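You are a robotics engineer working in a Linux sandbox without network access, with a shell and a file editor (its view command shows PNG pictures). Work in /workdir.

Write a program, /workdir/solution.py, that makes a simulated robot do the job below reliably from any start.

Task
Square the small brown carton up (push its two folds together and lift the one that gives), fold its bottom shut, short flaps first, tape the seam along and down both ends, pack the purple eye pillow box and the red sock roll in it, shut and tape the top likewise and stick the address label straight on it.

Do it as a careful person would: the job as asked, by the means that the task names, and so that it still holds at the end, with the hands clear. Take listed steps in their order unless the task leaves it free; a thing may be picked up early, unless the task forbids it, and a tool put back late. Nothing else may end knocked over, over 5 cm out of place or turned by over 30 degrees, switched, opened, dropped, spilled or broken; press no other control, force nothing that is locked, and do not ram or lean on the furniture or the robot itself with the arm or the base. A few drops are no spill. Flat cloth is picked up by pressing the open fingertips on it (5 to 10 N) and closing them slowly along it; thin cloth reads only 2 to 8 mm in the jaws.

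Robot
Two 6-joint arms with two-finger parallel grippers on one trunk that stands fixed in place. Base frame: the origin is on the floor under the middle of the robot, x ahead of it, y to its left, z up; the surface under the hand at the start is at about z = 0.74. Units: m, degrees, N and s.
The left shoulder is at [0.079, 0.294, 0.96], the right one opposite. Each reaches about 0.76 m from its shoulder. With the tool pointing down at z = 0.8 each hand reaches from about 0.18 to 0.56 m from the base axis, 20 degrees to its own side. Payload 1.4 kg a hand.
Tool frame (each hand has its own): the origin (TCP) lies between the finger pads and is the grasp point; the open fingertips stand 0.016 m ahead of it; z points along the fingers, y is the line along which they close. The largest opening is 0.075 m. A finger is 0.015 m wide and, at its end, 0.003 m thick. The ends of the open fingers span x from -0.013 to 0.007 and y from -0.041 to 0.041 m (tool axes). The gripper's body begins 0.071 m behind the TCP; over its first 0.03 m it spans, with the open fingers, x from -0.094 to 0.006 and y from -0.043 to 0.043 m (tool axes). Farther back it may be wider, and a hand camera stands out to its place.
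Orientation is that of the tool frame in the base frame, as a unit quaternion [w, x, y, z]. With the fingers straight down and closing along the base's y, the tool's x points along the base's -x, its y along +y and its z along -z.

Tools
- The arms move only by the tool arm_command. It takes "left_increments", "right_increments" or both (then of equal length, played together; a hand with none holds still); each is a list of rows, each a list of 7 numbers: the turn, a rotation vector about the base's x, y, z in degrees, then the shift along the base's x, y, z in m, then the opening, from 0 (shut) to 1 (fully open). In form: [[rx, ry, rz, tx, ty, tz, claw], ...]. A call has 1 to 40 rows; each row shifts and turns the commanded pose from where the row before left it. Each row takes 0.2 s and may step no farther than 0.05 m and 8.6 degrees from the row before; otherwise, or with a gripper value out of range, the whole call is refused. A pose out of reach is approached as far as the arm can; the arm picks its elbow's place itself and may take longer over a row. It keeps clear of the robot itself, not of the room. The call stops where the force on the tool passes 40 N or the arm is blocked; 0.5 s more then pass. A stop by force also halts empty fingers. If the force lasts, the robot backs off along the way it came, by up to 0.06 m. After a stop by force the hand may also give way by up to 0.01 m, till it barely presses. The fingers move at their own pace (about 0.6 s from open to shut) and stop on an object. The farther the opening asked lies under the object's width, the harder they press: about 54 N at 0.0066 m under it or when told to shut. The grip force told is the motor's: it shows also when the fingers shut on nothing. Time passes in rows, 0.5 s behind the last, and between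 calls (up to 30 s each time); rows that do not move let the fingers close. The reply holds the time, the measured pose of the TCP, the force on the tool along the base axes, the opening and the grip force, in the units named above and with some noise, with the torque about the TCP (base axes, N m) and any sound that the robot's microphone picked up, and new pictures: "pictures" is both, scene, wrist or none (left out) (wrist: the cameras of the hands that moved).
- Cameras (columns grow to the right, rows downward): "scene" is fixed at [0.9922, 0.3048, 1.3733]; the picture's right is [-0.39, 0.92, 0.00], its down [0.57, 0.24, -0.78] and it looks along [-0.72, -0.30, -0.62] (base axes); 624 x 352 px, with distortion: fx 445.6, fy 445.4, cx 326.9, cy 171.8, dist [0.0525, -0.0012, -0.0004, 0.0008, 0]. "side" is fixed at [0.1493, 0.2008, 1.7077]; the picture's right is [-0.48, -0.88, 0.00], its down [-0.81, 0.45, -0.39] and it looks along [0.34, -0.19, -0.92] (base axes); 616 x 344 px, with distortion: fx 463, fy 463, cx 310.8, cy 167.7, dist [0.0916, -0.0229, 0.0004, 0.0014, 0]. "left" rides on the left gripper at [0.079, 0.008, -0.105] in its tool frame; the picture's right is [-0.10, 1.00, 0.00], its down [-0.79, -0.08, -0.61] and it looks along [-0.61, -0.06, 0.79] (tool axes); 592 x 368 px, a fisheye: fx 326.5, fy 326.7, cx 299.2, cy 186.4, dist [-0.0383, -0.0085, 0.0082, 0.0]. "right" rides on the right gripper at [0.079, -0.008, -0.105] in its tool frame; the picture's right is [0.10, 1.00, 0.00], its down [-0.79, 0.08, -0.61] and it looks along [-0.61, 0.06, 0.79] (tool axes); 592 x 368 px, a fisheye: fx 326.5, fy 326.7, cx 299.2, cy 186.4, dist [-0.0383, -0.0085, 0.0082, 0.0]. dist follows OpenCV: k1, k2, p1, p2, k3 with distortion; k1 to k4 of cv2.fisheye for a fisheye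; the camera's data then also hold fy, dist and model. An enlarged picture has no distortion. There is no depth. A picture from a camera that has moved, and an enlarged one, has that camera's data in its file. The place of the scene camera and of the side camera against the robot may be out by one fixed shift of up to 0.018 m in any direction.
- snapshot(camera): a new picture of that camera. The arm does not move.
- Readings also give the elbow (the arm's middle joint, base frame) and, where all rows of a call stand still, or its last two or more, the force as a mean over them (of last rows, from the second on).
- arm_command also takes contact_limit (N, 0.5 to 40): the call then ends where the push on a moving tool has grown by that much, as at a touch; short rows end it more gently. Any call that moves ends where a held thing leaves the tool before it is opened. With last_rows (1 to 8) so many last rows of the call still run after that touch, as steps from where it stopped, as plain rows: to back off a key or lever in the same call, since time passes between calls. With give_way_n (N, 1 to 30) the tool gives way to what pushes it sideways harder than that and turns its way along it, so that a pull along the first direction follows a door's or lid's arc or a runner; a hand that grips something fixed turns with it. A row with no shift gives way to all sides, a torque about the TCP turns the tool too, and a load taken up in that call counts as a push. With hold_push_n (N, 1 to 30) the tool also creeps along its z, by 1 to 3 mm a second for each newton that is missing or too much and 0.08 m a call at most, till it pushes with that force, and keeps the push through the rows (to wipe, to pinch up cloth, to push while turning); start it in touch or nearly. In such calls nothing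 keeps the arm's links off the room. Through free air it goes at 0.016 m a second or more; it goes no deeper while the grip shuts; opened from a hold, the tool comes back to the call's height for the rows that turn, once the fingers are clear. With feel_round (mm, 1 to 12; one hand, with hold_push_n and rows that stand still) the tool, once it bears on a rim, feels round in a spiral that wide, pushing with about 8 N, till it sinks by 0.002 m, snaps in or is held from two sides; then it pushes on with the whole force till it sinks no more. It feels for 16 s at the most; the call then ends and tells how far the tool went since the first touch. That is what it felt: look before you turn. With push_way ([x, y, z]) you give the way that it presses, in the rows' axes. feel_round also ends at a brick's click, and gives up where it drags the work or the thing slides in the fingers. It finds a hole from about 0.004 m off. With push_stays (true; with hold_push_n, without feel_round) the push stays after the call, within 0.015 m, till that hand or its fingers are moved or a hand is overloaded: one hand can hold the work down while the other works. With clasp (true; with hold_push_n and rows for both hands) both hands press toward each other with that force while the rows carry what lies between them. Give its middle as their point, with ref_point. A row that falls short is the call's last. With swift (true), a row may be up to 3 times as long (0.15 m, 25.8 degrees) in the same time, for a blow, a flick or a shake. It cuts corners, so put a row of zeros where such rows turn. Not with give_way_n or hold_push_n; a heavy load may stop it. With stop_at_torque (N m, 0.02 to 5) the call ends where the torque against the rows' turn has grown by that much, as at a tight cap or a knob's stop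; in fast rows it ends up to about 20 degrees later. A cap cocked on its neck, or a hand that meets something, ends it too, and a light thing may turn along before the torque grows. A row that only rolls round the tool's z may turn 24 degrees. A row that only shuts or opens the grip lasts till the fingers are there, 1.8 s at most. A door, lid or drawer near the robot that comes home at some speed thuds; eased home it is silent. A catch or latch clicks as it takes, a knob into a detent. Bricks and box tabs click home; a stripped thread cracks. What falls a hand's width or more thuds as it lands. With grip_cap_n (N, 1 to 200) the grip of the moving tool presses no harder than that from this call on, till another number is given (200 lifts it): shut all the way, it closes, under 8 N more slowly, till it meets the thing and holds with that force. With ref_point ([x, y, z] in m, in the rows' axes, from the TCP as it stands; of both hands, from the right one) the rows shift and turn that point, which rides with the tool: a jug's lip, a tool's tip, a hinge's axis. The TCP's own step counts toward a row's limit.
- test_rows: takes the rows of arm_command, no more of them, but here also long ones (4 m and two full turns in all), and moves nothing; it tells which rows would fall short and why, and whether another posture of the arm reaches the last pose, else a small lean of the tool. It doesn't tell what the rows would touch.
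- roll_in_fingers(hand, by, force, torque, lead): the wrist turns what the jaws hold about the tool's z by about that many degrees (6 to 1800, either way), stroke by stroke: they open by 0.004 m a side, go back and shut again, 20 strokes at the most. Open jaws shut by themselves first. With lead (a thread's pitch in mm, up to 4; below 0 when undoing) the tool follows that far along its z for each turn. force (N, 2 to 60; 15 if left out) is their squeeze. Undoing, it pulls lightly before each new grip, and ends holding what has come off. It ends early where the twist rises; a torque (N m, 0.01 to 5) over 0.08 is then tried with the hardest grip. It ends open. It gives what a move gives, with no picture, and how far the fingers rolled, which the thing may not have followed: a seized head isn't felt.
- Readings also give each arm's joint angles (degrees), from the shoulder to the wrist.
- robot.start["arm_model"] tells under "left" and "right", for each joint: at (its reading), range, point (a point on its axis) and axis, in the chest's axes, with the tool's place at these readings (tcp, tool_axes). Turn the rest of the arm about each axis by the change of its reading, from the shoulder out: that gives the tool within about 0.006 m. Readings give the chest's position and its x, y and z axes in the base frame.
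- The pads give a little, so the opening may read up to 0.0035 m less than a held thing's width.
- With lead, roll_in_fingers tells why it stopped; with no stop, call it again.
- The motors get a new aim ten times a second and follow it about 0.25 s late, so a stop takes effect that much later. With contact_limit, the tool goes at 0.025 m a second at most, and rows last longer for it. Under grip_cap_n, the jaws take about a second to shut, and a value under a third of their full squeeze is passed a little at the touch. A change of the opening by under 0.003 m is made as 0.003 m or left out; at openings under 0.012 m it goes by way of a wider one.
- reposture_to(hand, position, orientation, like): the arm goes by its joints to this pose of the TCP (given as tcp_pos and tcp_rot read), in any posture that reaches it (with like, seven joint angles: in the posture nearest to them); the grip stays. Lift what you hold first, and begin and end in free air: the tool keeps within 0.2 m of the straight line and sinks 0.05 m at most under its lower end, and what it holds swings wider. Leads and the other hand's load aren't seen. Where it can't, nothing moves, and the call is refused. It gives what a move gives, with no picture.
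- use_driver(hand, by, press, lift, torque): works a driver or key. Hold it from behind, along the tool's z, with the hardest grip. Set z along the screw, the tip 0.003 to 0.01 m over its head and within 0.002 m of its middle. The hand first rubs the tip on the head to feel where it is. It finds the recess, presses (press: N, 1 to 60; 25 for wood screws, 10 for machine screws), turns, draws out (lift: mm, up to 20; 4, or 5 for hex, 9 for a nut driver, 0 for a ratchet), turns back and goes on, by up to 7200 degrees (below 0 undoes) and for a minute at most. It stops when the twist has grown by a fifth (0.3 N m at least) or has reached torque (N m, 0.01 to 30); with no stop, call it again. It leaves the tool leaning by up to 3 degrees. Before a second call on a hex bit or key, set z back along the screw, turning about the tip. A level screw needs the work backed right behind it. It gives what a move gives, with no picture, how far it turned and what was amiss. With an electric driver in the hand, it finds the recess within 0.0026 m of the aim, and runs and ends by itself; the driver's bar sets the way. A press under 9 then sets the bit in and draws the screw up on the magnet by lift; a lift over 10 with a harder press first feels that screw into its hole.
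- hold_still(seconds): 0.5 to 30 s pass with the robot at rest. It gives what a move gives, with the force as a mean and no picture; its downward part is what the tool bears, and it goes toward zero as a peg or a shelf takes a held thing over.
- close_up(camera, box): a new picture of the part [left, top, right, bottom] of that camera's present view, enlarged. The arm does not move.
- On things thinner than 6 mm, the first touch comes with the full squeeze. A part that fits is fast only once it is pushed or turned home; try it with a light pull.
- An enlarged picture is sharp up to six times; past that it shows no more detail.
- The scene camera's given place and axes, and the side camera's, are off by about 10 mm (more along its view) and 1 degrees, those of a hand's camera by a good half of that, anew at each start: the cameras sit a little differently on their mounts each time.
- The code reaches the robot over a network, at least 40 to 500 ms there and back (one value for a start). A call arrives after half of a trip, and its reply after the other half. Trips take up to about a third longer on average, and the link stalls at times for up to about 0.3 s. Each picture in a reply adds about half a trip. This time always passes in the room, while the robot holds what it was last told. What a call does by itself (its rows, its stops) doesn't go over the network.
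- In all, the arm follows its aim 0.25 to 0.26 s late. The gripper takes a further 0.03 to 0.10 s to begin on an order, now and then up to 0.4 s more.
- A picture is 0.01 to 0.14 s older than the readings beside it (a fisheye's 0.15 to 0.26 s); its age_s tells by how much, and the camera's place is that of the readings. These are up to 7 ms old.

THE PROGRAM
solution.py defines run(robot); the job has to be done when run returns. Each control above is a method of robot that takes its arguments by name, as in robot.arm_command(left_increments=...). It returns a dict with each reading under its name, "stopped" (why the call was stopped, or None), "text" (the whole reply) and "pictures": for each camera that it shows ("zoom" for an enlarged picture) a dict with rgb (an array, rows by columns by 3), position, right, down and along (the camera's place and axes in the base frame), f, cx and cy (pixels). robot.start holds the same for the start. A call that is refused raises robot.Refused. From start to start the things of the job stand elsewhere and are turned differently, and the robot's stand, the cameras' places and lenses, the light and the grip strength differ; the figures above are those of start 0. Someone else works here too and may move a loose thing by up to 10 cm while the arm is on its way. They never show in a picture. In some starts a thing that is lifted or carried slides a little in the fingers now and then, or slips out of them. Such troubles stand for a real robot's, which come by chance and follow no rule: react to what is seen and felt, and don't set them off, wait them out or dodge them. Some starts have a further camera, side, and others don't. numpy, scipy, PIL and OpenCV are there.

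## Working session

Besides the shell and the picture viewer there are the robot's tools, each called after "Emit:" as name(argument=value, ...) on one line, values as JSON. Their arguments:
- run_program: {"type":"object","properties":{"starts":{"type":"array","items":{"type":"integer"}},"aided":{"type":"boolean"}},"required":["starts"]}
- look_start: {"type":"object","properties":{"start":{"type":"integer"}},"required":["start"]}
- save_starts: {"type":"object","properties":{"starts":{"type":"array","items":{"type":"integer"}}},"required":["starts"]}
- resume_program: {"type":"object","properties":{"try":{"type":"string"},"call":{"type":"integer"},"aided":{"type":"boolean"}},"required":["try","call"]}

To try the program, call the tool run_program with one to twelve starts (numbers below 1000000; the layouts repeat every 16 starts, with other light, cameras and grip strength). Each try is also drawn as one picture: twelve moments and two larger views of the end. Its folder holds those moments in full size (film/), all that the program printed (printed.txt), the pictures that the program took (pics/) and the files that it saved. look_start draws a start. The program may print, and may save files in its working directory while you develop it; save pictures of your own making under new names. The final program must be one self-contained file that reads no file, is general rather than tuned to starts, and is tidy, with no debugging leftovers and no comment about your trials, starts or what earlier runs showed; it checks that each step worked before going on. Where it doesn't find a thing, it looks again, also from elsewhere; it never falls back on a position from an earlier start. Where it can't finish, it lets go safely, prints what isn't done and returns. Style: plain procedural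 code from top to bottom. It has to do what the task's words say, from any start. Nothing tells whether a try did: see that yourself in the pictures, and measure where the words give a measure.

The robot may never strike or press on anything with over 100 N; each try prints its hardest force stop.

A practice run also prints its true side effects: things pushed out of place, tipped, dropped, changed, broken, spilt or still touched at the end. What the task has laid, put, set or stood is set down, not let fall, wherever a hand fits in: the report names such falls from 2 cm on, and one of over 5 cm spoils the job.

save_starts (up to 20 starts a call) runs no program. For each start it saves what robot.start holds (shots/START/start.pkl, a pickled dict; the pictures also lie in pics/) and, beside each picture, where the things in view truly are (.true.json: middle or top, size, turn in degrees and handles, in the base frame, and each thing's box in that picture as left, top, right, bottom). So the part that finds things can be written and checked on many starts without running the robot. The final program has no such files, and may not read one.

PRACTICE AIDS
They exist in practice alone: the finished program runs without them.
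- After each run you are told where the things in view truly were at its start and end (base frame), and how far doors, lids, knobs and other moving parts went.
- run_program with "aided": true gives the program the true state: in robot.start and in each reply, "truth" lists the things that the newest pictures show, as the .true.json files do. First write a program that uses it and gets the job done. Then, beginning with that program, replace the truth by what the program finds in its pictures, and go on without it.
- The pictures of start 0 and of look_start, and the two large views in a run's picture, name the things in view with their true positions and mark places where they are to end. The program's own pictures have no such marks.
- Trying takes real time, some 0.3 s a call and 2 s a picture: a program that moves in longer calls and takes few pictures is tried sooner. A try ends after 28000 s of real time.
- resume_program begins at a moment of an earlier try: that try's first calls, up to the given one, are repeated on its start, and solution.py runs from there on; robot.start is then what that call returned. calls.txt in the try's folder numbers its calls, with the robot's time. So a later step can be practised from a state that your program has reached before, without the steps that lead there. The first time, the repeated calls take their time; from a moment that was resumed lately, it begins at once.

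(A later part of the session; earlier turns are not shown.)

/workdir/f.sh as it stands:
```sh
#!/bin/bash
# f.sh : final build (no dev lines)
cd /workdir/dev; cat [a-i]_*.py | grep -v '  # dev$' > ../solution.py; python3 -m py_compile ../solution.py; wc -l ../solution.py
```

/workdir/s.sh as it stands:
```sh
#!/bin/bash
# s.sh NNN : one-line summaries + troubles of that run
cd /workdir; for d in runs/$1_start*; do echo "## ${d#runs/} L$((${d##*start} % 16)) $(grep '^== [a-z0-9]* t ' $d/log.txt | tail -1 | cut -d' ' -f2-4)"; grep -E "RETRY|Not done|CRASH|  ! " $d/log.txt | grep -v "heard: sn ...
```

```bash
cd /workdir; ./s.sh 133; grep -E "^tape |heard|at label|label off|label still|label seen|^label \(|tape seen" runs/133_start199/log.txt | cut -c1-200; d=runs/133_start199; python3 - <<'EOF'
from PIL import Image
d='/workdir/runs/133_start199/'
ims=[Image.open(d+f'z_{t}.png').convert('RGB') for t in('tape1','tape2','label')]
M=Image.new('RGB',(1776,368*3))
for i,im in enumerate(ims): M.paste(im,(0,368*i))
M.resize((1332,828)).save('/tmp/m.png')
EOF
```

```text
## 133_start199 L7 back t 1523
tape 0.77 -26 [  0.918   0.934   1.032   0.77    0.04   50.     50.    300.     -0.003   0.053]
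  ! 89 714.8 heard: snap
heard ['rip', 'rip', 'rip', 'rip', 'rip', 'rip', 'rip', 'rip', 'rip', 'rip', 'rip', 'rip', 'rip', 'rip', 'rip', 'rip', 'rip', 'snap'] (0.124, np.float64(-0.056), 40)
  tape seen ['1.00/1.00', '1.00/1.00', '1.00/1.00', '1.00/1.00', '1.00/1.00', '1.00/1.00'] 0.18392248 0.43811718
tape 0.7 -42 [  0.703   0.996   1.032   0.77    0.04   50.     50.    330.      0.003   0.057]
  ! 440 1341.7 heard: snap
heard ['rip', 'rip', 'rip', 'rip', 'rip', 'rip', 'rip', 'rip', 'rip', 'rip', 'rip', 'rip', 'rip', 'rip', 'rip', 'rip', 'rip', 'snap'] (0.124, np.float64(-0.046), 40)
  tape seen ['1.00/1.00', '1.00/1.00', '1.00/1.00', '1.00/1.00', '1.00/1.00', '0.87/1.00'] 0.14202207 0.34694177
  at label l t 1413.5 p [0.643  0.4647 0.8256] err [ 1.9 -0.9  1.5] 0.7 F [-6.7, -2.6, 1.3] w 0.0377 m 42 
  label off 0.58/1.00
label seen [-10.    2.    1.5] True 0.92/1.00
label (array([-9.,  6.,  0.]), 0.4, 0, [0.845, 0.845]) [[-138.0, 40.0, 135.0], [-40.0, -114.0, 140.0]] C [ 4.  4. -0.]
```

View /tmp/m.png

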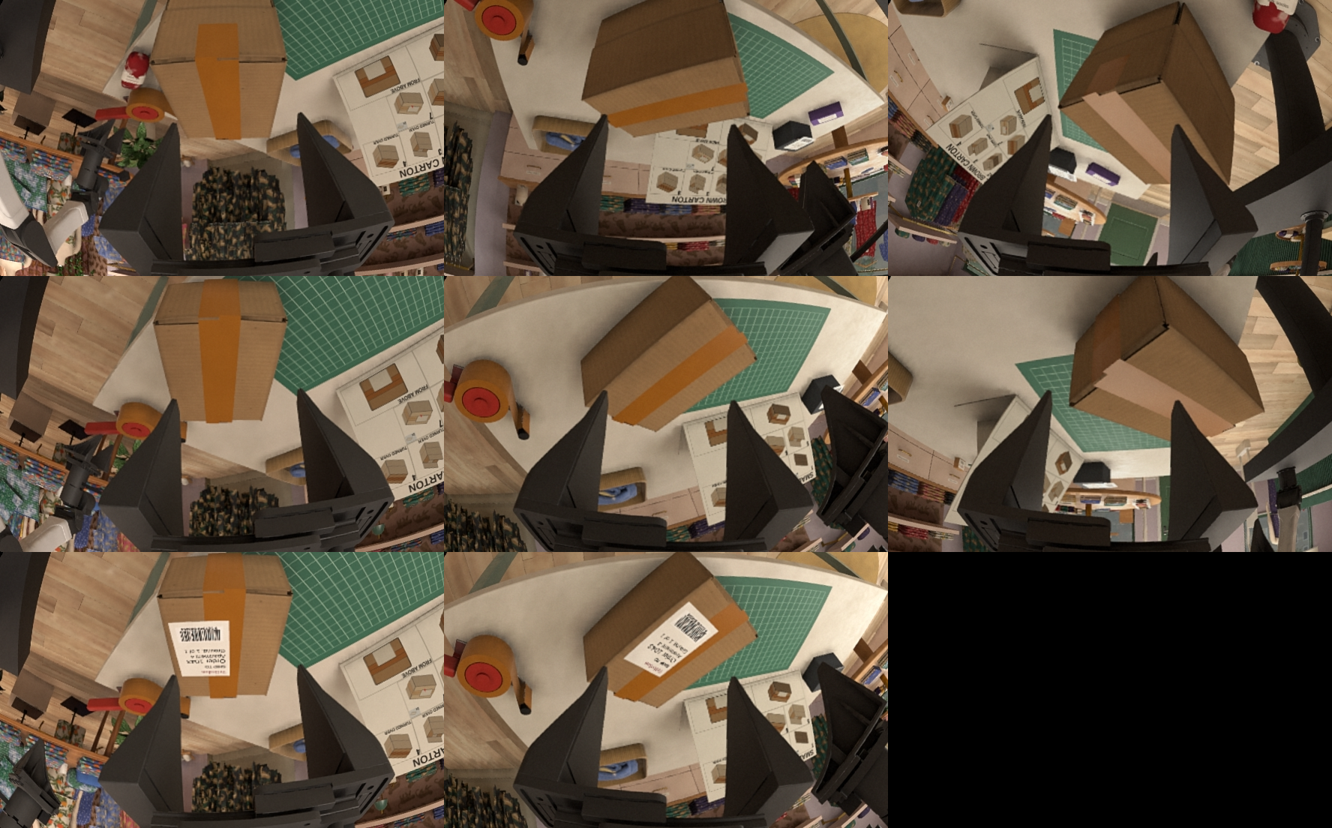

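```bash
cd /workdir && ./f.sh; python3 dev/lint.py; cp solution.py final_134.py; diff final_131.py solution.py
```

```text
2538 ../solution.py
unused ['run'] dup []
undefined []
{'camera side': 2}
['print(f"Not done as asked: the label is on, but {abs(x[2]):.0f} degrees askew.")', 'print(f"Not done, as {why}: {\', \'.join(what for what, _ in STEPS[n:])}.")', 'print("Not done: taking the hands away.")']
longest 152 1
999c999,1000
<         found.update(card=np.maximum(4 * view["like"] - 1.2, found["orange"]), paper=1 - 4 * view["like"], wool=found["red"])
---
>         found.update(card=np.maximum(4 * view["like"] - 1.2, found["orange"]), wool=found["red"],
>                      paper=np.minimum(1 - 4 * view["like"], -found["orange"] / 0.6))
2024c2025,2028
<     """Pinches the label's free end and peels it off the feeder; returns to which side the hand's camera is."""
---
>     """Pinches the label's free end and peels it off the feeder; returns to which side the hand's camera is.
> 
>     The last of the way in is level, so that the lower finger passes under the label's edge.
>     """
2035a2040,2042
>         level = shifted(T, -0.02 * L[:3, 0])
>         move({"left": level}, step=0.008)
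>         settle({"left": level})
2038c2045
<             move({"left": backed(T, 0.04)})
---
>             move({"left": [level, backed(T, 0.04)]})
2229c2236
<     first = [(-0.16, -0.02, far, 0, 0), (-0.145, -0.045, far, 0, 0), (-0.128, -0.045, far, 0, 0), (-0.128, -0.045, far, 4, 0)]
---
>     first = [(-0.16, -0.02, far if far < -30 else far + 8, 0, 0), (-0.145, -0.045, far, 0, 0), (-0.128, -0.045, far, 0, 0), (-0.128, -0.045, far, 4, 0)]
2267c2274
<     firsts = {far: stroke(strokes(far)[0][:2] + strokes(far)[0][5::4]) for far in (-50, -42, -34, -26)}
---
>     firsts = {far: stroke(strokes(far)[0][:2] + strokes(far)[0][5::2]) for far in (-50, -42, -34, -26)}
2367c2374,2377
<     long = list(flap_pair(False).values())
---
>     def reach():
>         return plan_tape(seam(), gun_grip(1, 15))[0]
> 
>     long, place = list(flap_pair(False).values()), vec(*S["places"]["top" if upper_end() else "bottom"])
2373c2383,2386
<         bring(*S["places"]["top" if upper_end() else "bottom"], suits=lambda: plan_tape(seam(), gun_grip(1, 15))[0] > 0.45)
---
>         bring(*place, suits=lambda: reach() > 0.45)
>         if reach() < -0.2:
>             missed = np.clip((*middle()[:2], heading(S["carton"]["T"])) - place, (-0.012, -0.012, -3), (0.012, 0.012, 3))
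>             bring(*(place - missed), near=0, suits=lambda: reach() > -0.1)
```

Emit:
run_program(starts=[208,209,210,211,212,213,214,215,218,221,222,223])

```text
start 208: the program ran to its end; ended at 1511 s after 792 calls; force stops 0; side effects: none; picture: runs/134_start208/film.png
truly, at the start (base frame, m): small brown carton middle [0.44, 0.015, 0.742], turned -90.0 degrees; purple eye pillow box middle [0.338, 0.28, 0.758], turned -84.0 degrees; small brown carton inside top [0.395, 0.015, 0.818], turned -90.0 degrees; red sock roll middle [0.37, -0.32, 0.76], turned -86.0 degrees; address label middle [0.52, 0.305, 0.815], turned -90.0 degrees; small brown carton back bottom flap middle [0.351, -0.135, 0.751], turned to 0.0 degrees (shut 90.0, open 0.0); small brown carton front bottom flap middle [0.351, 0.015, 0.742], turned to 0.0 degrees (shut 90.0, open 0.0); small brown carton left bottom flap middle [0.355, 0.05, 0.748], turned to 0.0 degrees (shut 90.0, open 0.0); small brown carton right bottom flap middle [0.355, -0.17, 0.744], turned to -0.0 degrees (shut 90.0, open 0.0); small brown carton back wall middle [0.44, -0.135, 0.751], turned to 178.0 degrees (shut 90.0, open 0.0); small brown carton left wall middle [0.44, 0.05, 0.748], turned to 2.0 degrees (shut 90.0, open 0.0); small brown carton right wall middle [0.44, -0.17, 0.744], turned to 2.0 degrees (shut 90.0, open 0.0); small brown carton back top flap middle [0.529, -0.135, 0.751], turned to 0.0 degrees (shut 90.0, open 0.0); small brown carton front top flap middle [0.529, 0.015, 0.742], turned to 0.0 degrees (shut 90.0, open 0.0); small brown carton left top flap middle [0.525, 0.05, 0.748], turned to 0.0 degrees (shut 90.0, open 0.0); small brown carton right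 top flap middle [0.525, -0.17, 0.744], turned to -0.0 degrees (shut 90.0, open 0.0)
truly, at the end (base frame, m): small brown carton middle [0.477, -0.078, 0.792], turned -46.0 degrees; purple eye pillow box middle [0.419, -0.178, 0.765], turned -132.0 degrees; small brown carton inside top [0.422, -0.131, 0.748], turned -46.0 degrees; red sock roll middle [0.464, -0.13, 0.767], turned -133.0 degrees; address label middle [0.4, -0.157, 0.845], turned -135.0 degrees; small brown carton back wall middle [0.371, -0.19, 0.792], turned to 92.6 degrees (shut 90.0, open 0.0); small brown carton back top flap middle [0.399, -0.163, 0.843], turned to 90.2 degrees (shut 90.0, open 0.0); red tape gun middle [0.46, -0.449, 0.769], turned 5.0 degrees; small brown carton right top flap middle [0.474, -0.188, 0.839], turned to 89.9 degrees (shut 90.0, open 0.0); small brown carton right wall middle [0.502, -0.214, 0.792], turned to 87.4 degrees (shut 90.0, open 0.0); small brown carton back bottom flap middle [0.399, -0.163, 0.742], turned to 90.0 degrees (shut 90.0, open 0.0); small brown carton left top flap middle [0.374, -0.08, 0.839], turned to 89.9 degrees (shut 90.0, open 0.0); label feeder middle [0.546, 0.305, 0.777], turned -90.0 degrees; small brown carton front top flap middle [0.449, -0.105, 0.843], turned to 90.2 degrees (shut 90.0, open 0.0); small brown carton left wall middle [0.346, -0.054, 0.792], turned to 87.4 degrees (shut 90.0, open 0.0); small brown carton left bottom flap middle [0.374, -0.08, 0.745], turned to 89.7 degrees (shut 90.0, open 0.0)
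truly, parts that move: small brown carton back bottom flap turns from 90 (shut) to 0 (open) degrees: 0 at the start, -1.8 to 90.4 on the way, 90 at the end; small brown carton front bottom flap turns from 90 (shut) to 0 (open) degrees: 0 at the start, -1.1 to 90.3 on the way, 90 at the end; small brown carton left bottom flap turns from 90 (shut) to 0 (open) degrees: 0 at the start, 0 to 152.9 on the way, 89.7 at the end; small brown carton right bottom flap turns from 90 (shut) to 0 (open) degrees: -0 at the start, -0 to 154 on the way, 89.7 at the end; small brown carton back wall turns from 90 (shut) to 0 (open) degrees: 178 at the start, 45 to 178 on the way, 92.6 at the end; small brown carton left wall turns from 90 (shut) to 0 (open) degrees: 2 at the start, 2 to 135 on the way, 87.4 at the end; small brown carton right wall turns from 90 (shut) to 0 (open) degrees: 2 at the start, 2 to 135 on the way, 87.4 at the end; small brown carton back top flap turns from 90 (shut) to 0 (open) degrees: 0 at the start, -2.2 to 90.3 on the way, 90.2 at the end

start 209: the program ran to its end; ended at 1216 s after 775 calls; force stops 0; side effects: none; picture: runs/134_start209/film.png
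truly, at the start (base frame, m): small brown carton middle [0.478, -0.006, 0.742], turned -100.0 degrees; purple eye pillow box middle [0.428, 0.217, 0.758], turned 174.0 degrees; small brown carton inside top [0.434, 0.002, 0.818], turned -100.0 degrees; red sock roll middle [0.425, -0.303, 0.76], turned -84.0 degrees; address label middle [0.576, 0.331, 0.815], turned -94.0 degrees; small brown carton back bottom flap middle [0.364, -0.138, 0.751], turned to 0.0 degrees (shut 90.0, open 0.0); small brown carton right bottom flap middle [0.362, -0.173, 0.744], turned to -0.0 degrees (shut 90.0, open 0.0); small brown carton front bottom flap middle [0.391, 0.01, 0.742], turned to 0.0 degrees (shut 90.0, open 0.0); small brown carton back wall middle [0.452, -0.154, 0.751], turned to 178.0 degrees (shut 90.0, open 0.0); small brown carton left bottom flap middle [0.401, 0.044, 0.748], turned to 0.0 degrees (shut 90.0, open 0.0); small brown carton left wall middle [0.484, 0.029, 0.748], turned to 2.0 degrees (shut 90.0, open 0.0); small brown carton back top flap middle [0.539, -0.169, 0.751], turned to 0.0 degrees (shut 90.0, open 0.0); small brown carton front top flap middle [0.566, -0.022, 0.742], turned to 0.0 degrees (shut 90.0, open 0.0); small brown carton left top flap middle [0.568, 0.014, 0.748], turned to 0.0 degrees (shut 90.0, open 0.0); label feeder middle [0.602, 0.329, 0.777], turned -94.0 degrees
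truly, at the end (base frame, m): small brown carton middle [0.47, -0.077, 0.792], turned -46.0 degrees; purple eye pillow box middle [0.416, -0.178, 0.765], turned 46.0 degrees; small brown carton inside top [0.414, -0.13, 0.748], turned -46.0 degrees; red sock roll middle [0.46, -0.127, 0.767], turned -133.0 degrees; address label middle [0.397, -0.156, 0.845], turned -137.0 degrees; small brown carton back wall middle [0.363, -0.188, 0.792], turned to 92.5 degrees (shut 90.0, open 0.0); small brown carton back top flap middle [0.391, -0.162, 0.843], turned to 90.3 degrees (shut 90.0, open 0.0); small brown carton right top flap middle [0.466, -0.187, 0.839], turned to 89.9 degrees (shut 90.0, open 0.0); small brown carton right wall middle [0.494, -0.213, 0.792], turned to 87.5 degrees (shut 90.0, open 0.0); small brown carton back bottom flap middle [0.391, -0.162, 0.742], turned to 90.0 degrees (shut 90.0, open 0.0); small brown carton left top flap middle [0.366, -0.078, 0.839], turned to 89.9 degrees (shut 90.0, open 0.0); small brown carton front top flap middle [0.442, -0.104, 0.843], turned to 90.2 degrees (shut 90.0, open 0.0); small brown carton left wall middle [0.339, -0.052, 0.792], turned to 87.5 degrees (shut 90.0, open 0.0); small brown carton left bottom flap middle [0.366, -0.078, 0.745], turned to 89.7 degrees (shut 90.0, open 0.0); label feeder middle [0.602, 0.329, 0.777], turned -94.0 degrees
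truly, parts that move: small brown carton back bottom flap turns from 90 (shut) to 0 (open) degrees: 0 at the start, -1.1 to 90.3 on the way, 90 at the end; small brown carton right bottom flap turns from 90 (shut) to 0 (open) degrees: -0 at the start, -0 to 152.4 on the way, 89.7 at the end; small brown carton front bottom flap turns from 90 (shut) to 0 (open) degrees: 0 at the start, 0 to 90.3 on the way, 90 at the end; small brown carton back wall turns from 90 (shut) to 0 (open) degrees: 178 at the start, 45 to 178 on the way, 92.5 at the end; small brown carton left bottom flap turns from 90 (shut) to 0 (open) degrees: 0 at the start, 0 to 150.5 on the way, 89.7 at the end; small brown carton left wall turns from 90 (shut) to 0 (open) degrees: 2 at the start, 2 to 135 on the way, 87.5 at the end; small brown carton back top flap turns from 90 (shut) to 0 (open) degrees: 0 at the start, -1.2 to 90.3 on the way, 90.3 at the end; small brown carton front top flap turns from 90 (shut) to 0 (open) degrees: 0 at the start, -0.3 to 90.3 on the way, 90.2 at the end

start 210: the program ran to its end; ended at 1309 s after 802 calls; force stops 0; side effects: none; picture: runs/134_start210/film.png
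truly, at the start (base frame, m): small brown carton middle [0.379, 0.129, 0.742], turned -89.0 degrees; purple eye pillow box middle [0.356, 0.341, 0.758], turned 92.0 degrees; small brown carton inside top [0.334, 0.128, 0.818], turned -89.0 degrees; red sock roll middle [0.371, -0.178, 0.76], turned -87.0 degrees; address label middle [0.5, 0.439, 0.815], turned -105.0 degrees; small brown carton back bottom flap middle [0.292, -0.022, 0.751], turned to 0.0 degrees (shut 90.0, open 0.0); small brown carton back wall middle [0.381, -0.021, 0.751], turned to 178.0 degrees (shut 90.0, open 0.0); small brown carton front bottom flap middle [0.29, 0.128, 0.742], turned to 0.0 degrees (shut 90.0, open 0.0); small brown carton left bottom flap middle [0.294, 0.163, 0.748], turned to 0.0 degrees (shut 90.0, open 0.0); small brown carton back top flap middle [0.469, -0.02, 0.751], turned to 0.0 degrees (shut 90.0, open 0.0); small brown carton left wall middle [0.379, 0.164, 0.748], turned to 2.0 degrees (shut 90.0, open 0.0); small brown carton front top flap middle [0.468, 0.13, 0.742], turned to 0.0 degrees (shut 90.0, open 0.0); small brown carton left top flap middle [0.464, 0.165, 0.748], turned to 0.0 degrees (shut 90.0, open 0.0); label feeder middle [0.525, 0.432, 0.777], turned -105.0 degrees
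truly, at the end (base frame, m): small brown carton middle [0.471, -0.087, 0.792], turned -48.0 degrees; purple eye pillow box middle [0.407, -0.183, 0.765], turned 43.0 degrees; red sock roll middle [0.462, -0.143, 0.767], turned -135.0 degrees; address label middle [0.393, -0.164, 0.846], turned -137.0 degrees; small brown carton back wall middle [0.362, -0.195, 0.792], turned to 92.5 degrees (shut 90.0, open 0.0); small brown carton back top flap middle [0.39, -0.169, 0.843], turned to 90.3 degrees (shut 90.0, open 0.0); small brown carton right top flap middle [0.465, -0.197, 0.839], turned to 90.0 degrees (shut 90.0, open 0.0); label feeder middle [0.525, 0.432, 0.777], turned -105.0 degrees; small brown carton right wall middle [0.492, -0.224, 0.792], turned to 87.5 degrees (shut 90.0, open 0.0); small brown carton back bottom flap middle [0.39, -0.169, 0.742], turned to 90.0 degrees (shut 90.0, open 0.0); small brown carton left top flap middle [0.368, -0.086, 0.839], turned to 90.0 degrees (shut 90.0, open 0.0); small brown carton front top flap middle [0.443, -0.113, 0.843], turned to 90.2 degrees (shut 90.0, open 0.0); small brown carton left wall middle [0.341, -0.058, 0.792], turned to 87.5 degrees (shut 90.0, open 0.0); small brown carton left bottom flap middle [0.368, -0.086, 0.745], turned to 89.7 degrees (shut 90.0, open 0.0); red tape gun middle [0.566, -0.307, 0.769], turned 5.0 degrees; small brown carton front bottom flap middle [0.443, -0.113, 0.742], turned to 90.0 degrees (shut 90.0, open 0.0)
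truly, parts that move: small brown carton back bottom flap turns from 90 (shut) to 0 (open) degrees: 0 at the start, -1.5 to 90.3 on the way, 90 at the end; small brown carton back wall turns from 90 (shut) to 0 (open) degrees: 178 at the start, 45 to 178 on the way, 92.5 at the end; small brown carton front bottom flap turns from 90 (shut) to 0 (open) degrees: 0 at the start, 0 to 90.3 on the way, 90 at the end; small brown carton left bottom flap turns from 90 (shut) to 0 (open) degrees: 0 at the start, 0 to 150.8 on the way, 89.7 at the end; small brown carton back top flap turns from 90 (shut) to 0 (open) degrees: 0 at the start, -1.1 to 90.3 on the way, 90.3 at the end; small brown carton left wall turns from 90 (shut) to 0 (open) degrees: 2 at the start, 2 to 135 on the way, 87.5 at the end; small brown carton front top flap turns from 90 (shut) to 0 (open) degrees: 0 at the start, -1.4 to 90.3 on the way, 90.2 at the end; small brown carton left top flap turns from 90 (shut) to 0 (open) degrees: 0 at the start, 0 to 152.3 on the way, 90 at the end

start 211: the program ran to its end; ended at 1292 s after 811 calls; force stops 0; side effects: none; picture: runs/134_start211/film.png
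truly, at the start (base frame, m): small brown carton middle [0.428, 0.137, 0.742], turned -114.0 degrees; purple eye pillow box middle [0.367, 0.347, 0.758], turned -47.0 degrees; small brown carton inside top [0.387, 0.155, 0.818], turned -114.0 degrees; red sock roll middle [0.464, -0.202, 0.76], turned -94.0 degrees; address label middle [0.542, 0.448, 0.815], turned -113.0 degrees; small brown carton back bottom flap middle [0.285, 0.036, 0.751], turned to 0.0 degrees (shut 90.0, open 0.0); small brown carton back wall middle [0.367, 0.0, 0.751], turned to 178.0 degrees (shut 90.0, open 0.0); small brown carton left bottom flap middle [0.364, 0.203, 0.748], turned to 0.0 degrees (shut 90.0, open 0.0); small brown carton front bottom flap middle [0.346, 0.173, 0.742], turned to 0.0 degrees (shut 90.0, open 0.0); small brown carton back top flap middle [0.448, -0.036, 0.751], turned to 0.0 degrees (shut 90.0, open 0.0); small brown carton left wall middle [0.442, 0.169, 0.748], turned to 2.0 degrees (shut 90.0, open 0.0); small brown carton front top flap middle [0.509, 0.101, 0.742], turned to 0.0 degrees (shut 90.0, open 0.0); small brown carton left top flap middle [0.519, 0.134, 0.748], turned to 0.0 degrees (shut 90.0, open 0.0); label feeder middle [0.566, 0.438, 0.777], turned -113.0 degrees
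truly, at the end (base frame, m): small brown carton middle [0.479, -0.083, 0.792], turned -47.0 degrees; purple eye pillow box middle [0.42, -0.181, 0.765], turned -132.0 degrees; red sock roll middle [0.475, -0.141, 0.767], turned -133.0 degrees; address label middle [0.401, -0.161, 0.845], turned -137.0 degrees; small brown carton back wall middle [0.371, -0.193, 0.792], turned to 92.6 degrees (shut 90.0, open 0.0); small brown carton back top flap middle [0.399, -0.166, 0.843], turned to 90.3 degrees (shut 90.0, open 0.0); small brown carton right top flap middle [0.474, -0.192, 0.839], turned to 89.9 degrees (shut 90.0, open 0.0); red tape gun middle [0.489, -0.372, 0.769], turned 4.0 degrees; small brown carton right wall middle [0.502, -0.219, 0.792], turned to 87.4 degrees (shut 90.0, open 0.0); small brown carton back bottom flap middle [0.399, -0.166, 0.742], turned to 90.0 degrees (shut 90.0, open 0.0); small brown carton left top flap middle [0.376, -0.083, 0.839], turned to 89.9 degrees (shut 90.0, open 0.0); label feeder middle [0.566, 0.438, 0.777], turned -113.0 degrees; small brown carton front top flap middle [0.451, -0.109, 0.843], turned to 90.2 degrees (shut 90.0, open 0.0); small brown carton left wall middle [0.348, -0.056, 0.792], turned to 87.4 degrees (shut 90.0, open 0.0); small brown carton left bottom flap middle [0.376, -0.083, 0.745], turned to 89.7 degrees (shut 90.0, open 0.0); small brown carton front bottom flap middle [0.451, -0.109, 0.742], turned to 90.0 degrees (shut 90.0, open 0.0)
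truly, parts that move: small brown carton back bottom flap turns from 90 (shut) to 0 (open) degrees: 0 at the start, -1.5 to 90.3 on the way, 90 at the end; small brown carton back wall turns from 90 (shut) to 0 (open) degrees: 178 at the start, 45 to 178 on the way, 92.6 at the end; small brown carton left bottom flap turns from 90 (shut) to 0 (open) degrees: 0 at the start, 0 to 153.9 on the way, 89.7 at the end; small brown carton front bottom flap turns from 90 (shut) to 0 (open) degrees: 0 at the start, 0 to 90.3 on the way, 90 at the end; small brown carton back top flap turns from 90 (shut) to 0 (open) degrees: 0 at the start, -1.3 to 90.3 on the way, 90.3 at the end; small brown carton left wall turns from 90 (shut) to 0 (open) degrees: 2 at the start, 2 to 135 on the way, 87.4 at the end; small brown carton front top flap turns from 90 (shut) to 0 (open) degrees: 0 at the start, -1.1 to 90.3 on the way, 90.2 at the end; small brown carton left top flap turns from 90 (shut) to 0 (open) degrees: 0 at the start, 0 to 149.3 on the way, 89.9 at the end

start 212: the program ran to its end; ended at 1158 s after 747 calls; force stops 0; side effects: none; picture: runs/134_start212/film.png
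truly, at the start (base frame, m): small brown carton middle [0.44, 0.015, 0.742], turned -90.0 degrees; purple eye pillow box middle [0.398, 0.298, 0.758], turned -106.0 degrees; small brown carton inside top [0.395, 0.015, 0.818], turned -90.0 degrees; red sock roll middle [0.37, -0.32, 0.76], turned -86.0 degrees; address label middle [0.52, 0.305, 0.815], turned -90.0 degrees; small brown carton back bottom flap middle [0.351, -0.135, 0.751], turned to 0.0 degrees (shut 90.0, open 0.0); small brown carton front bottom flap middle [0.351, 0.015, 0.742], turned to 0.0 degrees (shut 90.0, open 0.0); small brown carton back wall middle [0.44, -0.135, 0.751], turned to 178.0 degrees (shut 90.0, open 0.0); small brown carton left bottom flap middle [0.355, 0.05, 0.748], turned to 0.0 degrees (shut 90.0, open 0.0); small brown carton left wall middle [0.44, 0.05, 0.748], turned to 2.0 degrees (shut 90.0, open 0.0); small brown carton back top flap middle [0.529, -0.135, 0.751], turned to 0.0 degrees (shut 90.0, open 0.0); label feeder middle [0.546, 0.305, 0.777], turned -90.0 degrees; small brown carton front top flap middle [0.529, 0.015, 0.742], turned to 0.0 degrees (shut 90.0, open 0.0); small brown carton left top flap middle [0.525, 0.05, 0.748], turned to 0.0 degrees (shut 90.0, open 0.0); carton leaflet middle [0.724, 0.02, 0.873], turned -90.0 degrees; red tape gun middle [0.458, -0.448, 0.769], turned 5.0 degrees
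truly, at the end (base frame, m): small brown carton middle [0.468, -0.078, 0.792], turned -47.0 degrees; purple eye pillow box middle [0.408, -0.178, 0.765], turned -135.0 degrees; red sock roll middle [0.458, -0.133, 0.767], turned -133.0 degrees; address label middle [0.388, -0.151, 0.845], turned -137.0 degrees; small brown carton back wall middle [0.359, -0.187, 0.792], turned to 92.6 degrees (shut 90.0, open 0.0); small brown carton back top flap middle [0.387, -0.161, 0.843], turned to 90.3 degrees (shut 90.0, open 0.0); red tape gun middle [0.454, -0.449, 0.769], turned 6.0 degrees; small brown carton right top flap middle [0.463, -0.188, 0.839], turned to 89.9 degrees (shut 90.0, open 0.0); small brown carton right wall middle [0.489, -0.215, 0.792], turned to 87.4 degrees (shut 90.0, open 0.0); small brown carton back bottom flap middle [0.388, -0.161, 0.742], turned to 90.0 degrees (shut 90.0, open 0.0); small brown carton left top flap middle [0.365, -0.078, 0.839], turned to 89.9 degrees (shut 90.0, open 0.0); small brown carton front top flap middle [0.44, -0.104, 0.843], turned to 90.2 degrees (shut 90.0, open 0.0); label feeder middle [0.546, 0.305, 0.777], turned -90.0 degrees; small brown carton left wall middle [0.338, -0.051, 0.792], turned to 87.4 degrees (shut 90.0, open 0.0); small brown carton left bottom flap middle [0.365, -0.078, 0.745], turned to 89.7 degrees (shut 90.0, open 0.0); small brown carton front bottom flap middle [0.44, -0.104, 0.742], turned to 90.0 degrees (shut 90.0, open 0.0)
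truly, parts that move: small brown carton back bottom flap turns from 90 (shut) to 0 (open) degrees: 0 at the start, -0.9 to 90.3 on the way, 90 at the end; small brown carton front bottom flap turns from 90 (shut) to 0 (open) degrees: 0 at the start, -0.8 to 90.3 on the way, 90 at the end; small brown carton back wall turns from 90 (shut) to 0 (open) degrees: 178 at the start, 45 to 178 on the way, 92.6 at the end; small brown carton left bottom flap turns from 90 (shut) to 0 (open) degrees: 0 at the start, 0 to 153.4 on the way, 89.7 at the end; small brown carton left wall turns from 90 (shut) to 0 (open) degrees: 2 at the start, 2 to 135 on the way, 87.4 at the end; small brown carton back top flap turns from 90 (shut) to 0 (open) degrees: 0 at the start, -0.9 to 90.3 on the way, 90.3 at the end; small brown carton front top flap turns from 90 (shut) to 0 (open) degrees: 0 at the start, 0 to 90.3 on the way, 90.2 at the end; small brown carton left top flap turns from 90 (shut) to 0 (open) degrees: 0 at the start, 0 to 149.5 on the way, 89.9 at the end

start 213: the program ran to its end; ended at 1396 s after 812 calls; force stops 0; side effects: none; picture: runs/134_start213/film.png
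truly, at the start (base frame, m): small brown carton middle [0.486, 0.078, 0.742], turned -99.0 degrees; purple eye pillow box middle [0.43, 0.283, 0.758], turned -180.0 degrees; small brown carton inside top [0.442, 0.085, 0.818], turned -99.0 degrees; red sock roll middle [0.439, -0.249, 0.76], turned -108.0 degrees; address label middle [0.526, 0.343, 0.815], turned -80.0 degrees; small brown carton left bottom flap middle [0.407, 0.126, 0.748], turned to 0.0 degrees (shut 90.0, open 0.0); small brown carton back bottom flap middle [0.375, -0.057, 0.751], turned to 0.0 degrees (shut 90.0, open 0.0); small brown carton right bottom flap middle [0.374, -0.092, 0.744], turned to -0.0 degrees (shut 90.0, open 0.0); label feeder middle [0.552, 0.348, 0.777], turned -80.0 degrees; small brown carton front bottom flap middle [0.398, 0.091, 0.742], turned to 0.0 degrees (shut 90.0, open 0.0); small brown carton left wall middle [0.491, 0.112, 0.748], turned to 2.0 degrees (shut 90.0, open 0.0); small brown carton back wall middle [0.463, -0.07, 0.751], turned to 178.0 degrees (shut 90.0, open 0.0); small brown carton right wall middle [0.458, -0.105, 0.744], turned to 2.0 degrees (shut 90.0, open 0.0); small brown carton left top flap middle [0.575, 0.099, 0.748], turned to 0.0 degrees (shut 90.0, open 0.0); small brown carton back top flap middle [0.551, -0.084, 0.751], turned to 0.0 degrees (shut 90.0, open 0.0); small brown carton right top flap middle [0.542, -0.118, 0.744], turned to -0.0 degrees (shut 90.0, open 0.0)
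truly, at the end (base frame, m): small brown carton middle [0.511, -0.086, 0.792], turned -47.0 degrees; small brown carton inside top [0.454, -0.138, 0.748], turned -47.0 degrees; red sock roll middle [0.501, -0.144, 0.767], turned -134.0 degrees; address label middle [0.437, -0.161, 0.846], turned -137.0 degrees; small brown carton back wall middle [0.403, -0.195, 0.792], turned to 92.6 degrees (shut 90.0, open 0.0); small brown carton back top flap middle [0.431, -0.169, 0.843], turned to 90.2 degrees (shut 90.0, open 0.0); small brown carton right top flap middle [0.506, -0.196, 0.839], turned to 89.9 degrees (shut 90.0, open 0.0); label feeder middle [0.552, 0.348, 0.777], turned -80.0 degrees; small brown carton left top flap middle [0.408, -0.086, 0.839], turned to 89.9 degrees (shut 90.0, open 0.0); small brown carton back bottom flap middle [0.431, -0.169, 0.742], turned to 90.0 degrees (shut 90.0, open 0.0); small brown carton right wall middle [0.533, -0.223, 0.792], turned to 87.4 degrees (shut 90.0, open 0.0); small brown carton front top flap middle [0.483, -0.112, 0.843], turned to 90.2 degrees (shut 90.0, open 0.0); small brown carton left wall middle [0.38, -0.059, 0.792], turned to 87.4 degrees (shut 90.0, open 0.0); small brown carton left bottom flap middle [0.408, -0.086, 0.745], turned to 89.7 degrees (shut 90.0, open 0.0); small brown carton front bottom flap middle [0.483, -0.112, 0.742], turned to 90.0 degrees (shut 90.0, open 0.0)
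truly, parts that move: small brown carton left bottom flap turns from 90 (shut) to 0 (open) degrees: 0 at the start, 0 to 152.2 on the way, 89.7 at the end; small brown carton back bottom flap turns from 90 (shut) to 0 (open) degrees: 0 at the start, -1.8 to 90.3 on the way, 90 at the end; small brown carton right bottom flap turns from 90 (shut) to 0 (open) degrees: -0 at the start, -0 to 154.9 on the way, 89.7 at the end; small brown carton front bottom flap turns from 90 (shut) to 0 (open) degrees: 0 at the start, 0 to 90.3 on the way, 90 at the end; small brown carton left wall turns from 90 (shut) to 0 (open) degrees: 2 at the start, 2 to 135 on the way, 87.4 at the end; small brown carton back wall turns from 90 (shut) to 0 (open) degrees: 178 at the start, 45 to 178 on the way, 92.6 at the end; small brown carton right wall turns from 90 (shut) to 0 (open) degrees: 2 at the start, 2 to 135 on the way, 87.4 at the end; small brown carton left top flap turns from 90 (shut) to 0 (open) degrees: 0 at the start, 0 to 149 on the way, 89.9 at the end

start 214: the program ran to its end; ended at 1383 s after 781 calls; force stops 0; side effects: none; picture: runs/134_start214/film.png
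truly, at the start (base frame, m): small brown carton middle [0.44, 0.065, 0.742], turned -90.0 degrees; purple eye pillow box middle [0.333, 0.355, 0.758], turned 143.0 degrees; small brown carton inside top [0.395, 0.065, 0.818], turned -90.0 degrees; red sock roll middle [0.353, -0.266, 0.76], turned -105.0 degrees; address label middle [0.52, 0.355, 0.815], turned -90.0 degrees; small brown carton back bottom flap middle [0.351, -0.085, 0.751], turned to 0.0 degrees (shut 90.0, open 0.0); small brown carton left bottom flap middle [0.355, 0.1, 0.748], turned to 0.0 degrees (shut 90.0, open 0.0); small brown carton right bottom flap middle [0.355, -0.12, 0.744], turned to -0.0 degrees (shut 90.0, open 0.0); small brown carton front bottom flap middle [0.351, 0.065, 0.742], turned to 0.0 degrees (shut 90.0, open 0.0); small brown carton left wall middle [0.44, 0.1, 0.748], turned to 2.0 degrees (shut 90.0, open 0.0); small brown carton back wall middle [0.44, -0.085, 0.751], turned to 178.0 degrees (shut 90.0, open 0.0); small brown carton right wall middle [0.44, -0.12, 0.744], turned to 2.0 degrees (shut 90.0, open 0.0); small brown carton left top flap middle [0.525, 0.1, 0.748], turned to 0.0 degrees (shut 90.0, open 0.0); label feeder middle [0.546, 0.355, 0.777], turned -90.0 degrees; small brown carton front top flap middle [0.529, 0.065, 0.742], turned to 0.0 degrees (shut 90.0, open 0.0); small brown carton back top flap middle [0.529, -0.085, 0.751], turned to 0.0 degrees (shut 90.0, open 0.0)
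truly, at the end (base frame, m): small brown carton middle [0.479, -0.088, 0.792], turned -48.0 degrees; purple eye pillow box middle [0.418, -0.184, 0.765], turned 44.0 degrees; small brown carton inside top [0.421, -0.139, 0.748], turned -48.0 degrees; red sock roll middle [0.475, -0.148, 0.767], turned -135.0 degrees; address label middle [0.401, -0.162, 0.845], turned -137.0 degrees; small brown carton back wall middle [0.369, -0.195, 0.792], turned to 92.6 degrees (shut 90.0, open 0.0); small brown carton back top flap middle [0.397, -0.17, 0.843], turned to 90.2 degrees (shut 90.0, open 0.0); red tape gun middle [0.455, -0.397, 0.769], turned 5.0 degrees; small brown carton right top flap middle [0.472, -0.197, 0.839], turned to 89.9 degrees (shut 90.0, open 0.0); label feeder middle [0.546, 0.355, 0.777], turned -90.0 degrees; small brown carton right wall middle [0.498, -0.225, 0.792], turned to 87.4 degrees (shut 90.0, open 0.0); small brown carton back bottom flap middle [0.397, -0.17, 0.742], turned to 90.0 degrees (shut 90.0, open 0.0); small brown carton left top flap middle [0.376, -0.086, 0.839], turned to 89.9 degrees (shut 90.0, open 0.0); small brown carton front top flap middle [0.45, -0.113, 0.843], turned to 90.2 degrees (shut 90.0, open 0.0); small brown carton right bottom flap middle [0.472, -0.197, 0.745], turned to 89.7 degrees (shut 90.0, open 0.0); small brown carton left wall middle [0.349, -0.058, 0.792], turned to 87.4 degrees (shut 90.0, open 0.0)
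truly, parts that move: small brown carton back bottom flap turns from 90 (shut) to 0 (open) degrees: 0 at the start, -2.1 to 90.4 on the way, 90 at the end; small brown carton left bottom flap turns from 90 (shut) to 0 (open) degrees: 0 at the start, 0 to 155.2 on the way, 89.7 at the end; small brown carton right bottom flap turns from 90 (shut) to 0 (open) degrees: -0 at the start, -0 to 154 on the way, 89.7 at the end; small brown carton front bottom flap turns from 90 (shut) to 0 (open) degrees: 0 at the start, 0 to 90.4 on the way, 90 at the end; small brown carton left wall turns from 90 (shut) to 0 (open) degrees: 2 at the start, 2 to 135 on the way, 87.4 at the end; small brown carton back wall turns from 90 (shut) to 0 (open) degrees: 178 at the start, 45 to 178 on the way, 92.6 at the end; small brown carton right wall turns from 90 (shut) to 0 (open) degrees: 2 at the start, 2 to 135 on the way, 87.4 at the end; small brown carton left top flap turns from 90 (shut) to 0 (open) degrees: 0 at the start, 0 to 150.5 on the way, 89.9 at the end

start 215: the program ran to its end; ended at 1346 s after 802 calls; force stops 0; side effects: none; picture: runs/134_start215/film.png
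truly, at the start (base frame, m): purple eye pillow box middle [0.538, 0.474, 0.758], turned 68.0 degrees; small brown carton inside top [0.507, 0.189, 0.818], turned -109.0 degrees; red sock roll middle [0.504, -0.164, 0.76], turned -109.0 degrees; address label middle [0.683, 0.474, 0.815], turned -86.0 degrees; small brown carton right bottom flap middle [0.408, 0.028, 0.744], turned to -0.0 degrees (shut 90.0, open 0.0); small brown carton back bottom flap middle [0.416, 0.062, 0.751], turned to 0.0 degrees (shut 90.0, open 0.0); small brown carton left bottom flap middle [0.48, 0.236, 0.748], turned to 0.0 degrees (shut 90.0, open 0.0); small brown carton front bottom flap middle [0.465, 0.204, 0.742], turned to 0.0 degrees (shut 90.0, open 0.0); small brown carton back wall middle [0.499, 0.033, 0.751], turned to 178.0 degrees (shut 90.0, open 0.0); small brown carton left wall middle [0.56, 0.208, 0.748], turned to 2.0 degrees (shut 90.0, open 0.0); small brown carton back top flap middle [0.583, 0.004, 0.751], turned to 0.0 degrees (shut 90.0, open 0.0); small brown carton left top flap middle [0.641, 0.18, 0.748], turned to 0.0 degrees (shut 90.0, open 0.0); small brown carton front top flap middle [0.633, 0.145, 0.742], turned to 0.0 degrees (shut 90.0, open 0.0); label feeder middle [0.709, 0.476, 0.777], turned -86.0 degrees
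truly, at the end (base frame, m): small brown carton middle [0.517, -0.075, 0.792], turned -49.0 degrees; purple eye pillow box middle [0.457, -0.169, 0.765], turned 45.0 degrees; small brown carton inside top [0.459, -0.125, 0.748], turned -49.0 degrees; red sock roll middle [0.506, -0.124, 0.767], turned 47.0 degrees; address label middle [0.43, -0.144, 0.846], turned -139.0 degrees; small brown carton back wall middle [0.406, -0.181, 0.792], turned to 92.6 degrees (shut 90.0, open 0.0); small brown carton back top flap middle [0.434, -0.155, 0.843], turned to 90.2 degrees (shut 90.0, open 0.0); small brown carton right top flap middle [0.509, -0.184, 0.839], turned to 89.9 degrees (shut 90.0, open 0.0); small brown carton right wall middle [0.535, -0.212, 0.792], turned to 87.4 degrees (shut 90.0, open 0.0); small brown carton back bottom flap middle [0.434, -0.155, 0.742], turned to 90.0 degrees (shut 90.0, open 0.0); small brown carton left top flap middle [0.414, -0.071, 0.839], turned to 89.9 degrees (shut 90.0, open 0.0); small brown carton front top flap middle [0.488, -0.1, 0.843], turned to 90.2 degrees (shut 90.0, open 0.0); red tape gun middle [0.586, -0.333, 0.769], turned 5.0 degrees; small brown carton left wall middle [0.387, -0.044, 0.792], turned to 87.4 degrees (shut 90.0, open 0.0); small brown carton left bottom flap middle [0.414, -0.071, 0.745], turned to 89.7 degrees (shut 90.0, open 0.0); small brown carton front bottom flap middle [0.488, -0.1, 0.742], turned to 90.0 degrees (shut 90.0, open 0.0)
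truly, parts that move: small brown carton right bottom flap turns from 90 (shut) to 0 (open) degrees: -0 at the start, -0 to 154.2 on the way, 89.7 at the end; small brown carton back bottom flap turns from 90 (shut) to 0 (open) degrees: 0 at the start, -2.1 to 90.3 on the way, 90 at the end; small brown carton left bottom flap turns from 90 (shut) to 0 (open) degrees: 0 at the start, 0 to 150.1 on the way, 89.7 at the end; small brown carton front bottom flap turns from 90 (shut) to 0 (open) degrees: 0 at the start, 0 to 90.3 on the way, 90 at the end; small brown carton back wall turns from 90 (shut) to 0 (open) degrees: 178 at the start, 45 to 178 on the way, 92.6 at the end; small brown carton left wall turns from 90 (shut) to 0 (open) degrees: 2 at the start, 2 to 135 on the way, 87.4 at the end; small brown carton back top flap turns from 90 (shut) to 0 (open) degrees: 0 at the start, -1.2 to 90.3 on the way, 90.2 at the end; small brown carton left top flap turns from 90 (shut) to 0 (open) degrees: 0 at the start, 0 to 150 on the way, 89.9 at the end

start 218: the program ran to its end; ended at 1346 s after 825 calls; force stops 0; side effects: none; picture: runs/134_start218/film.png
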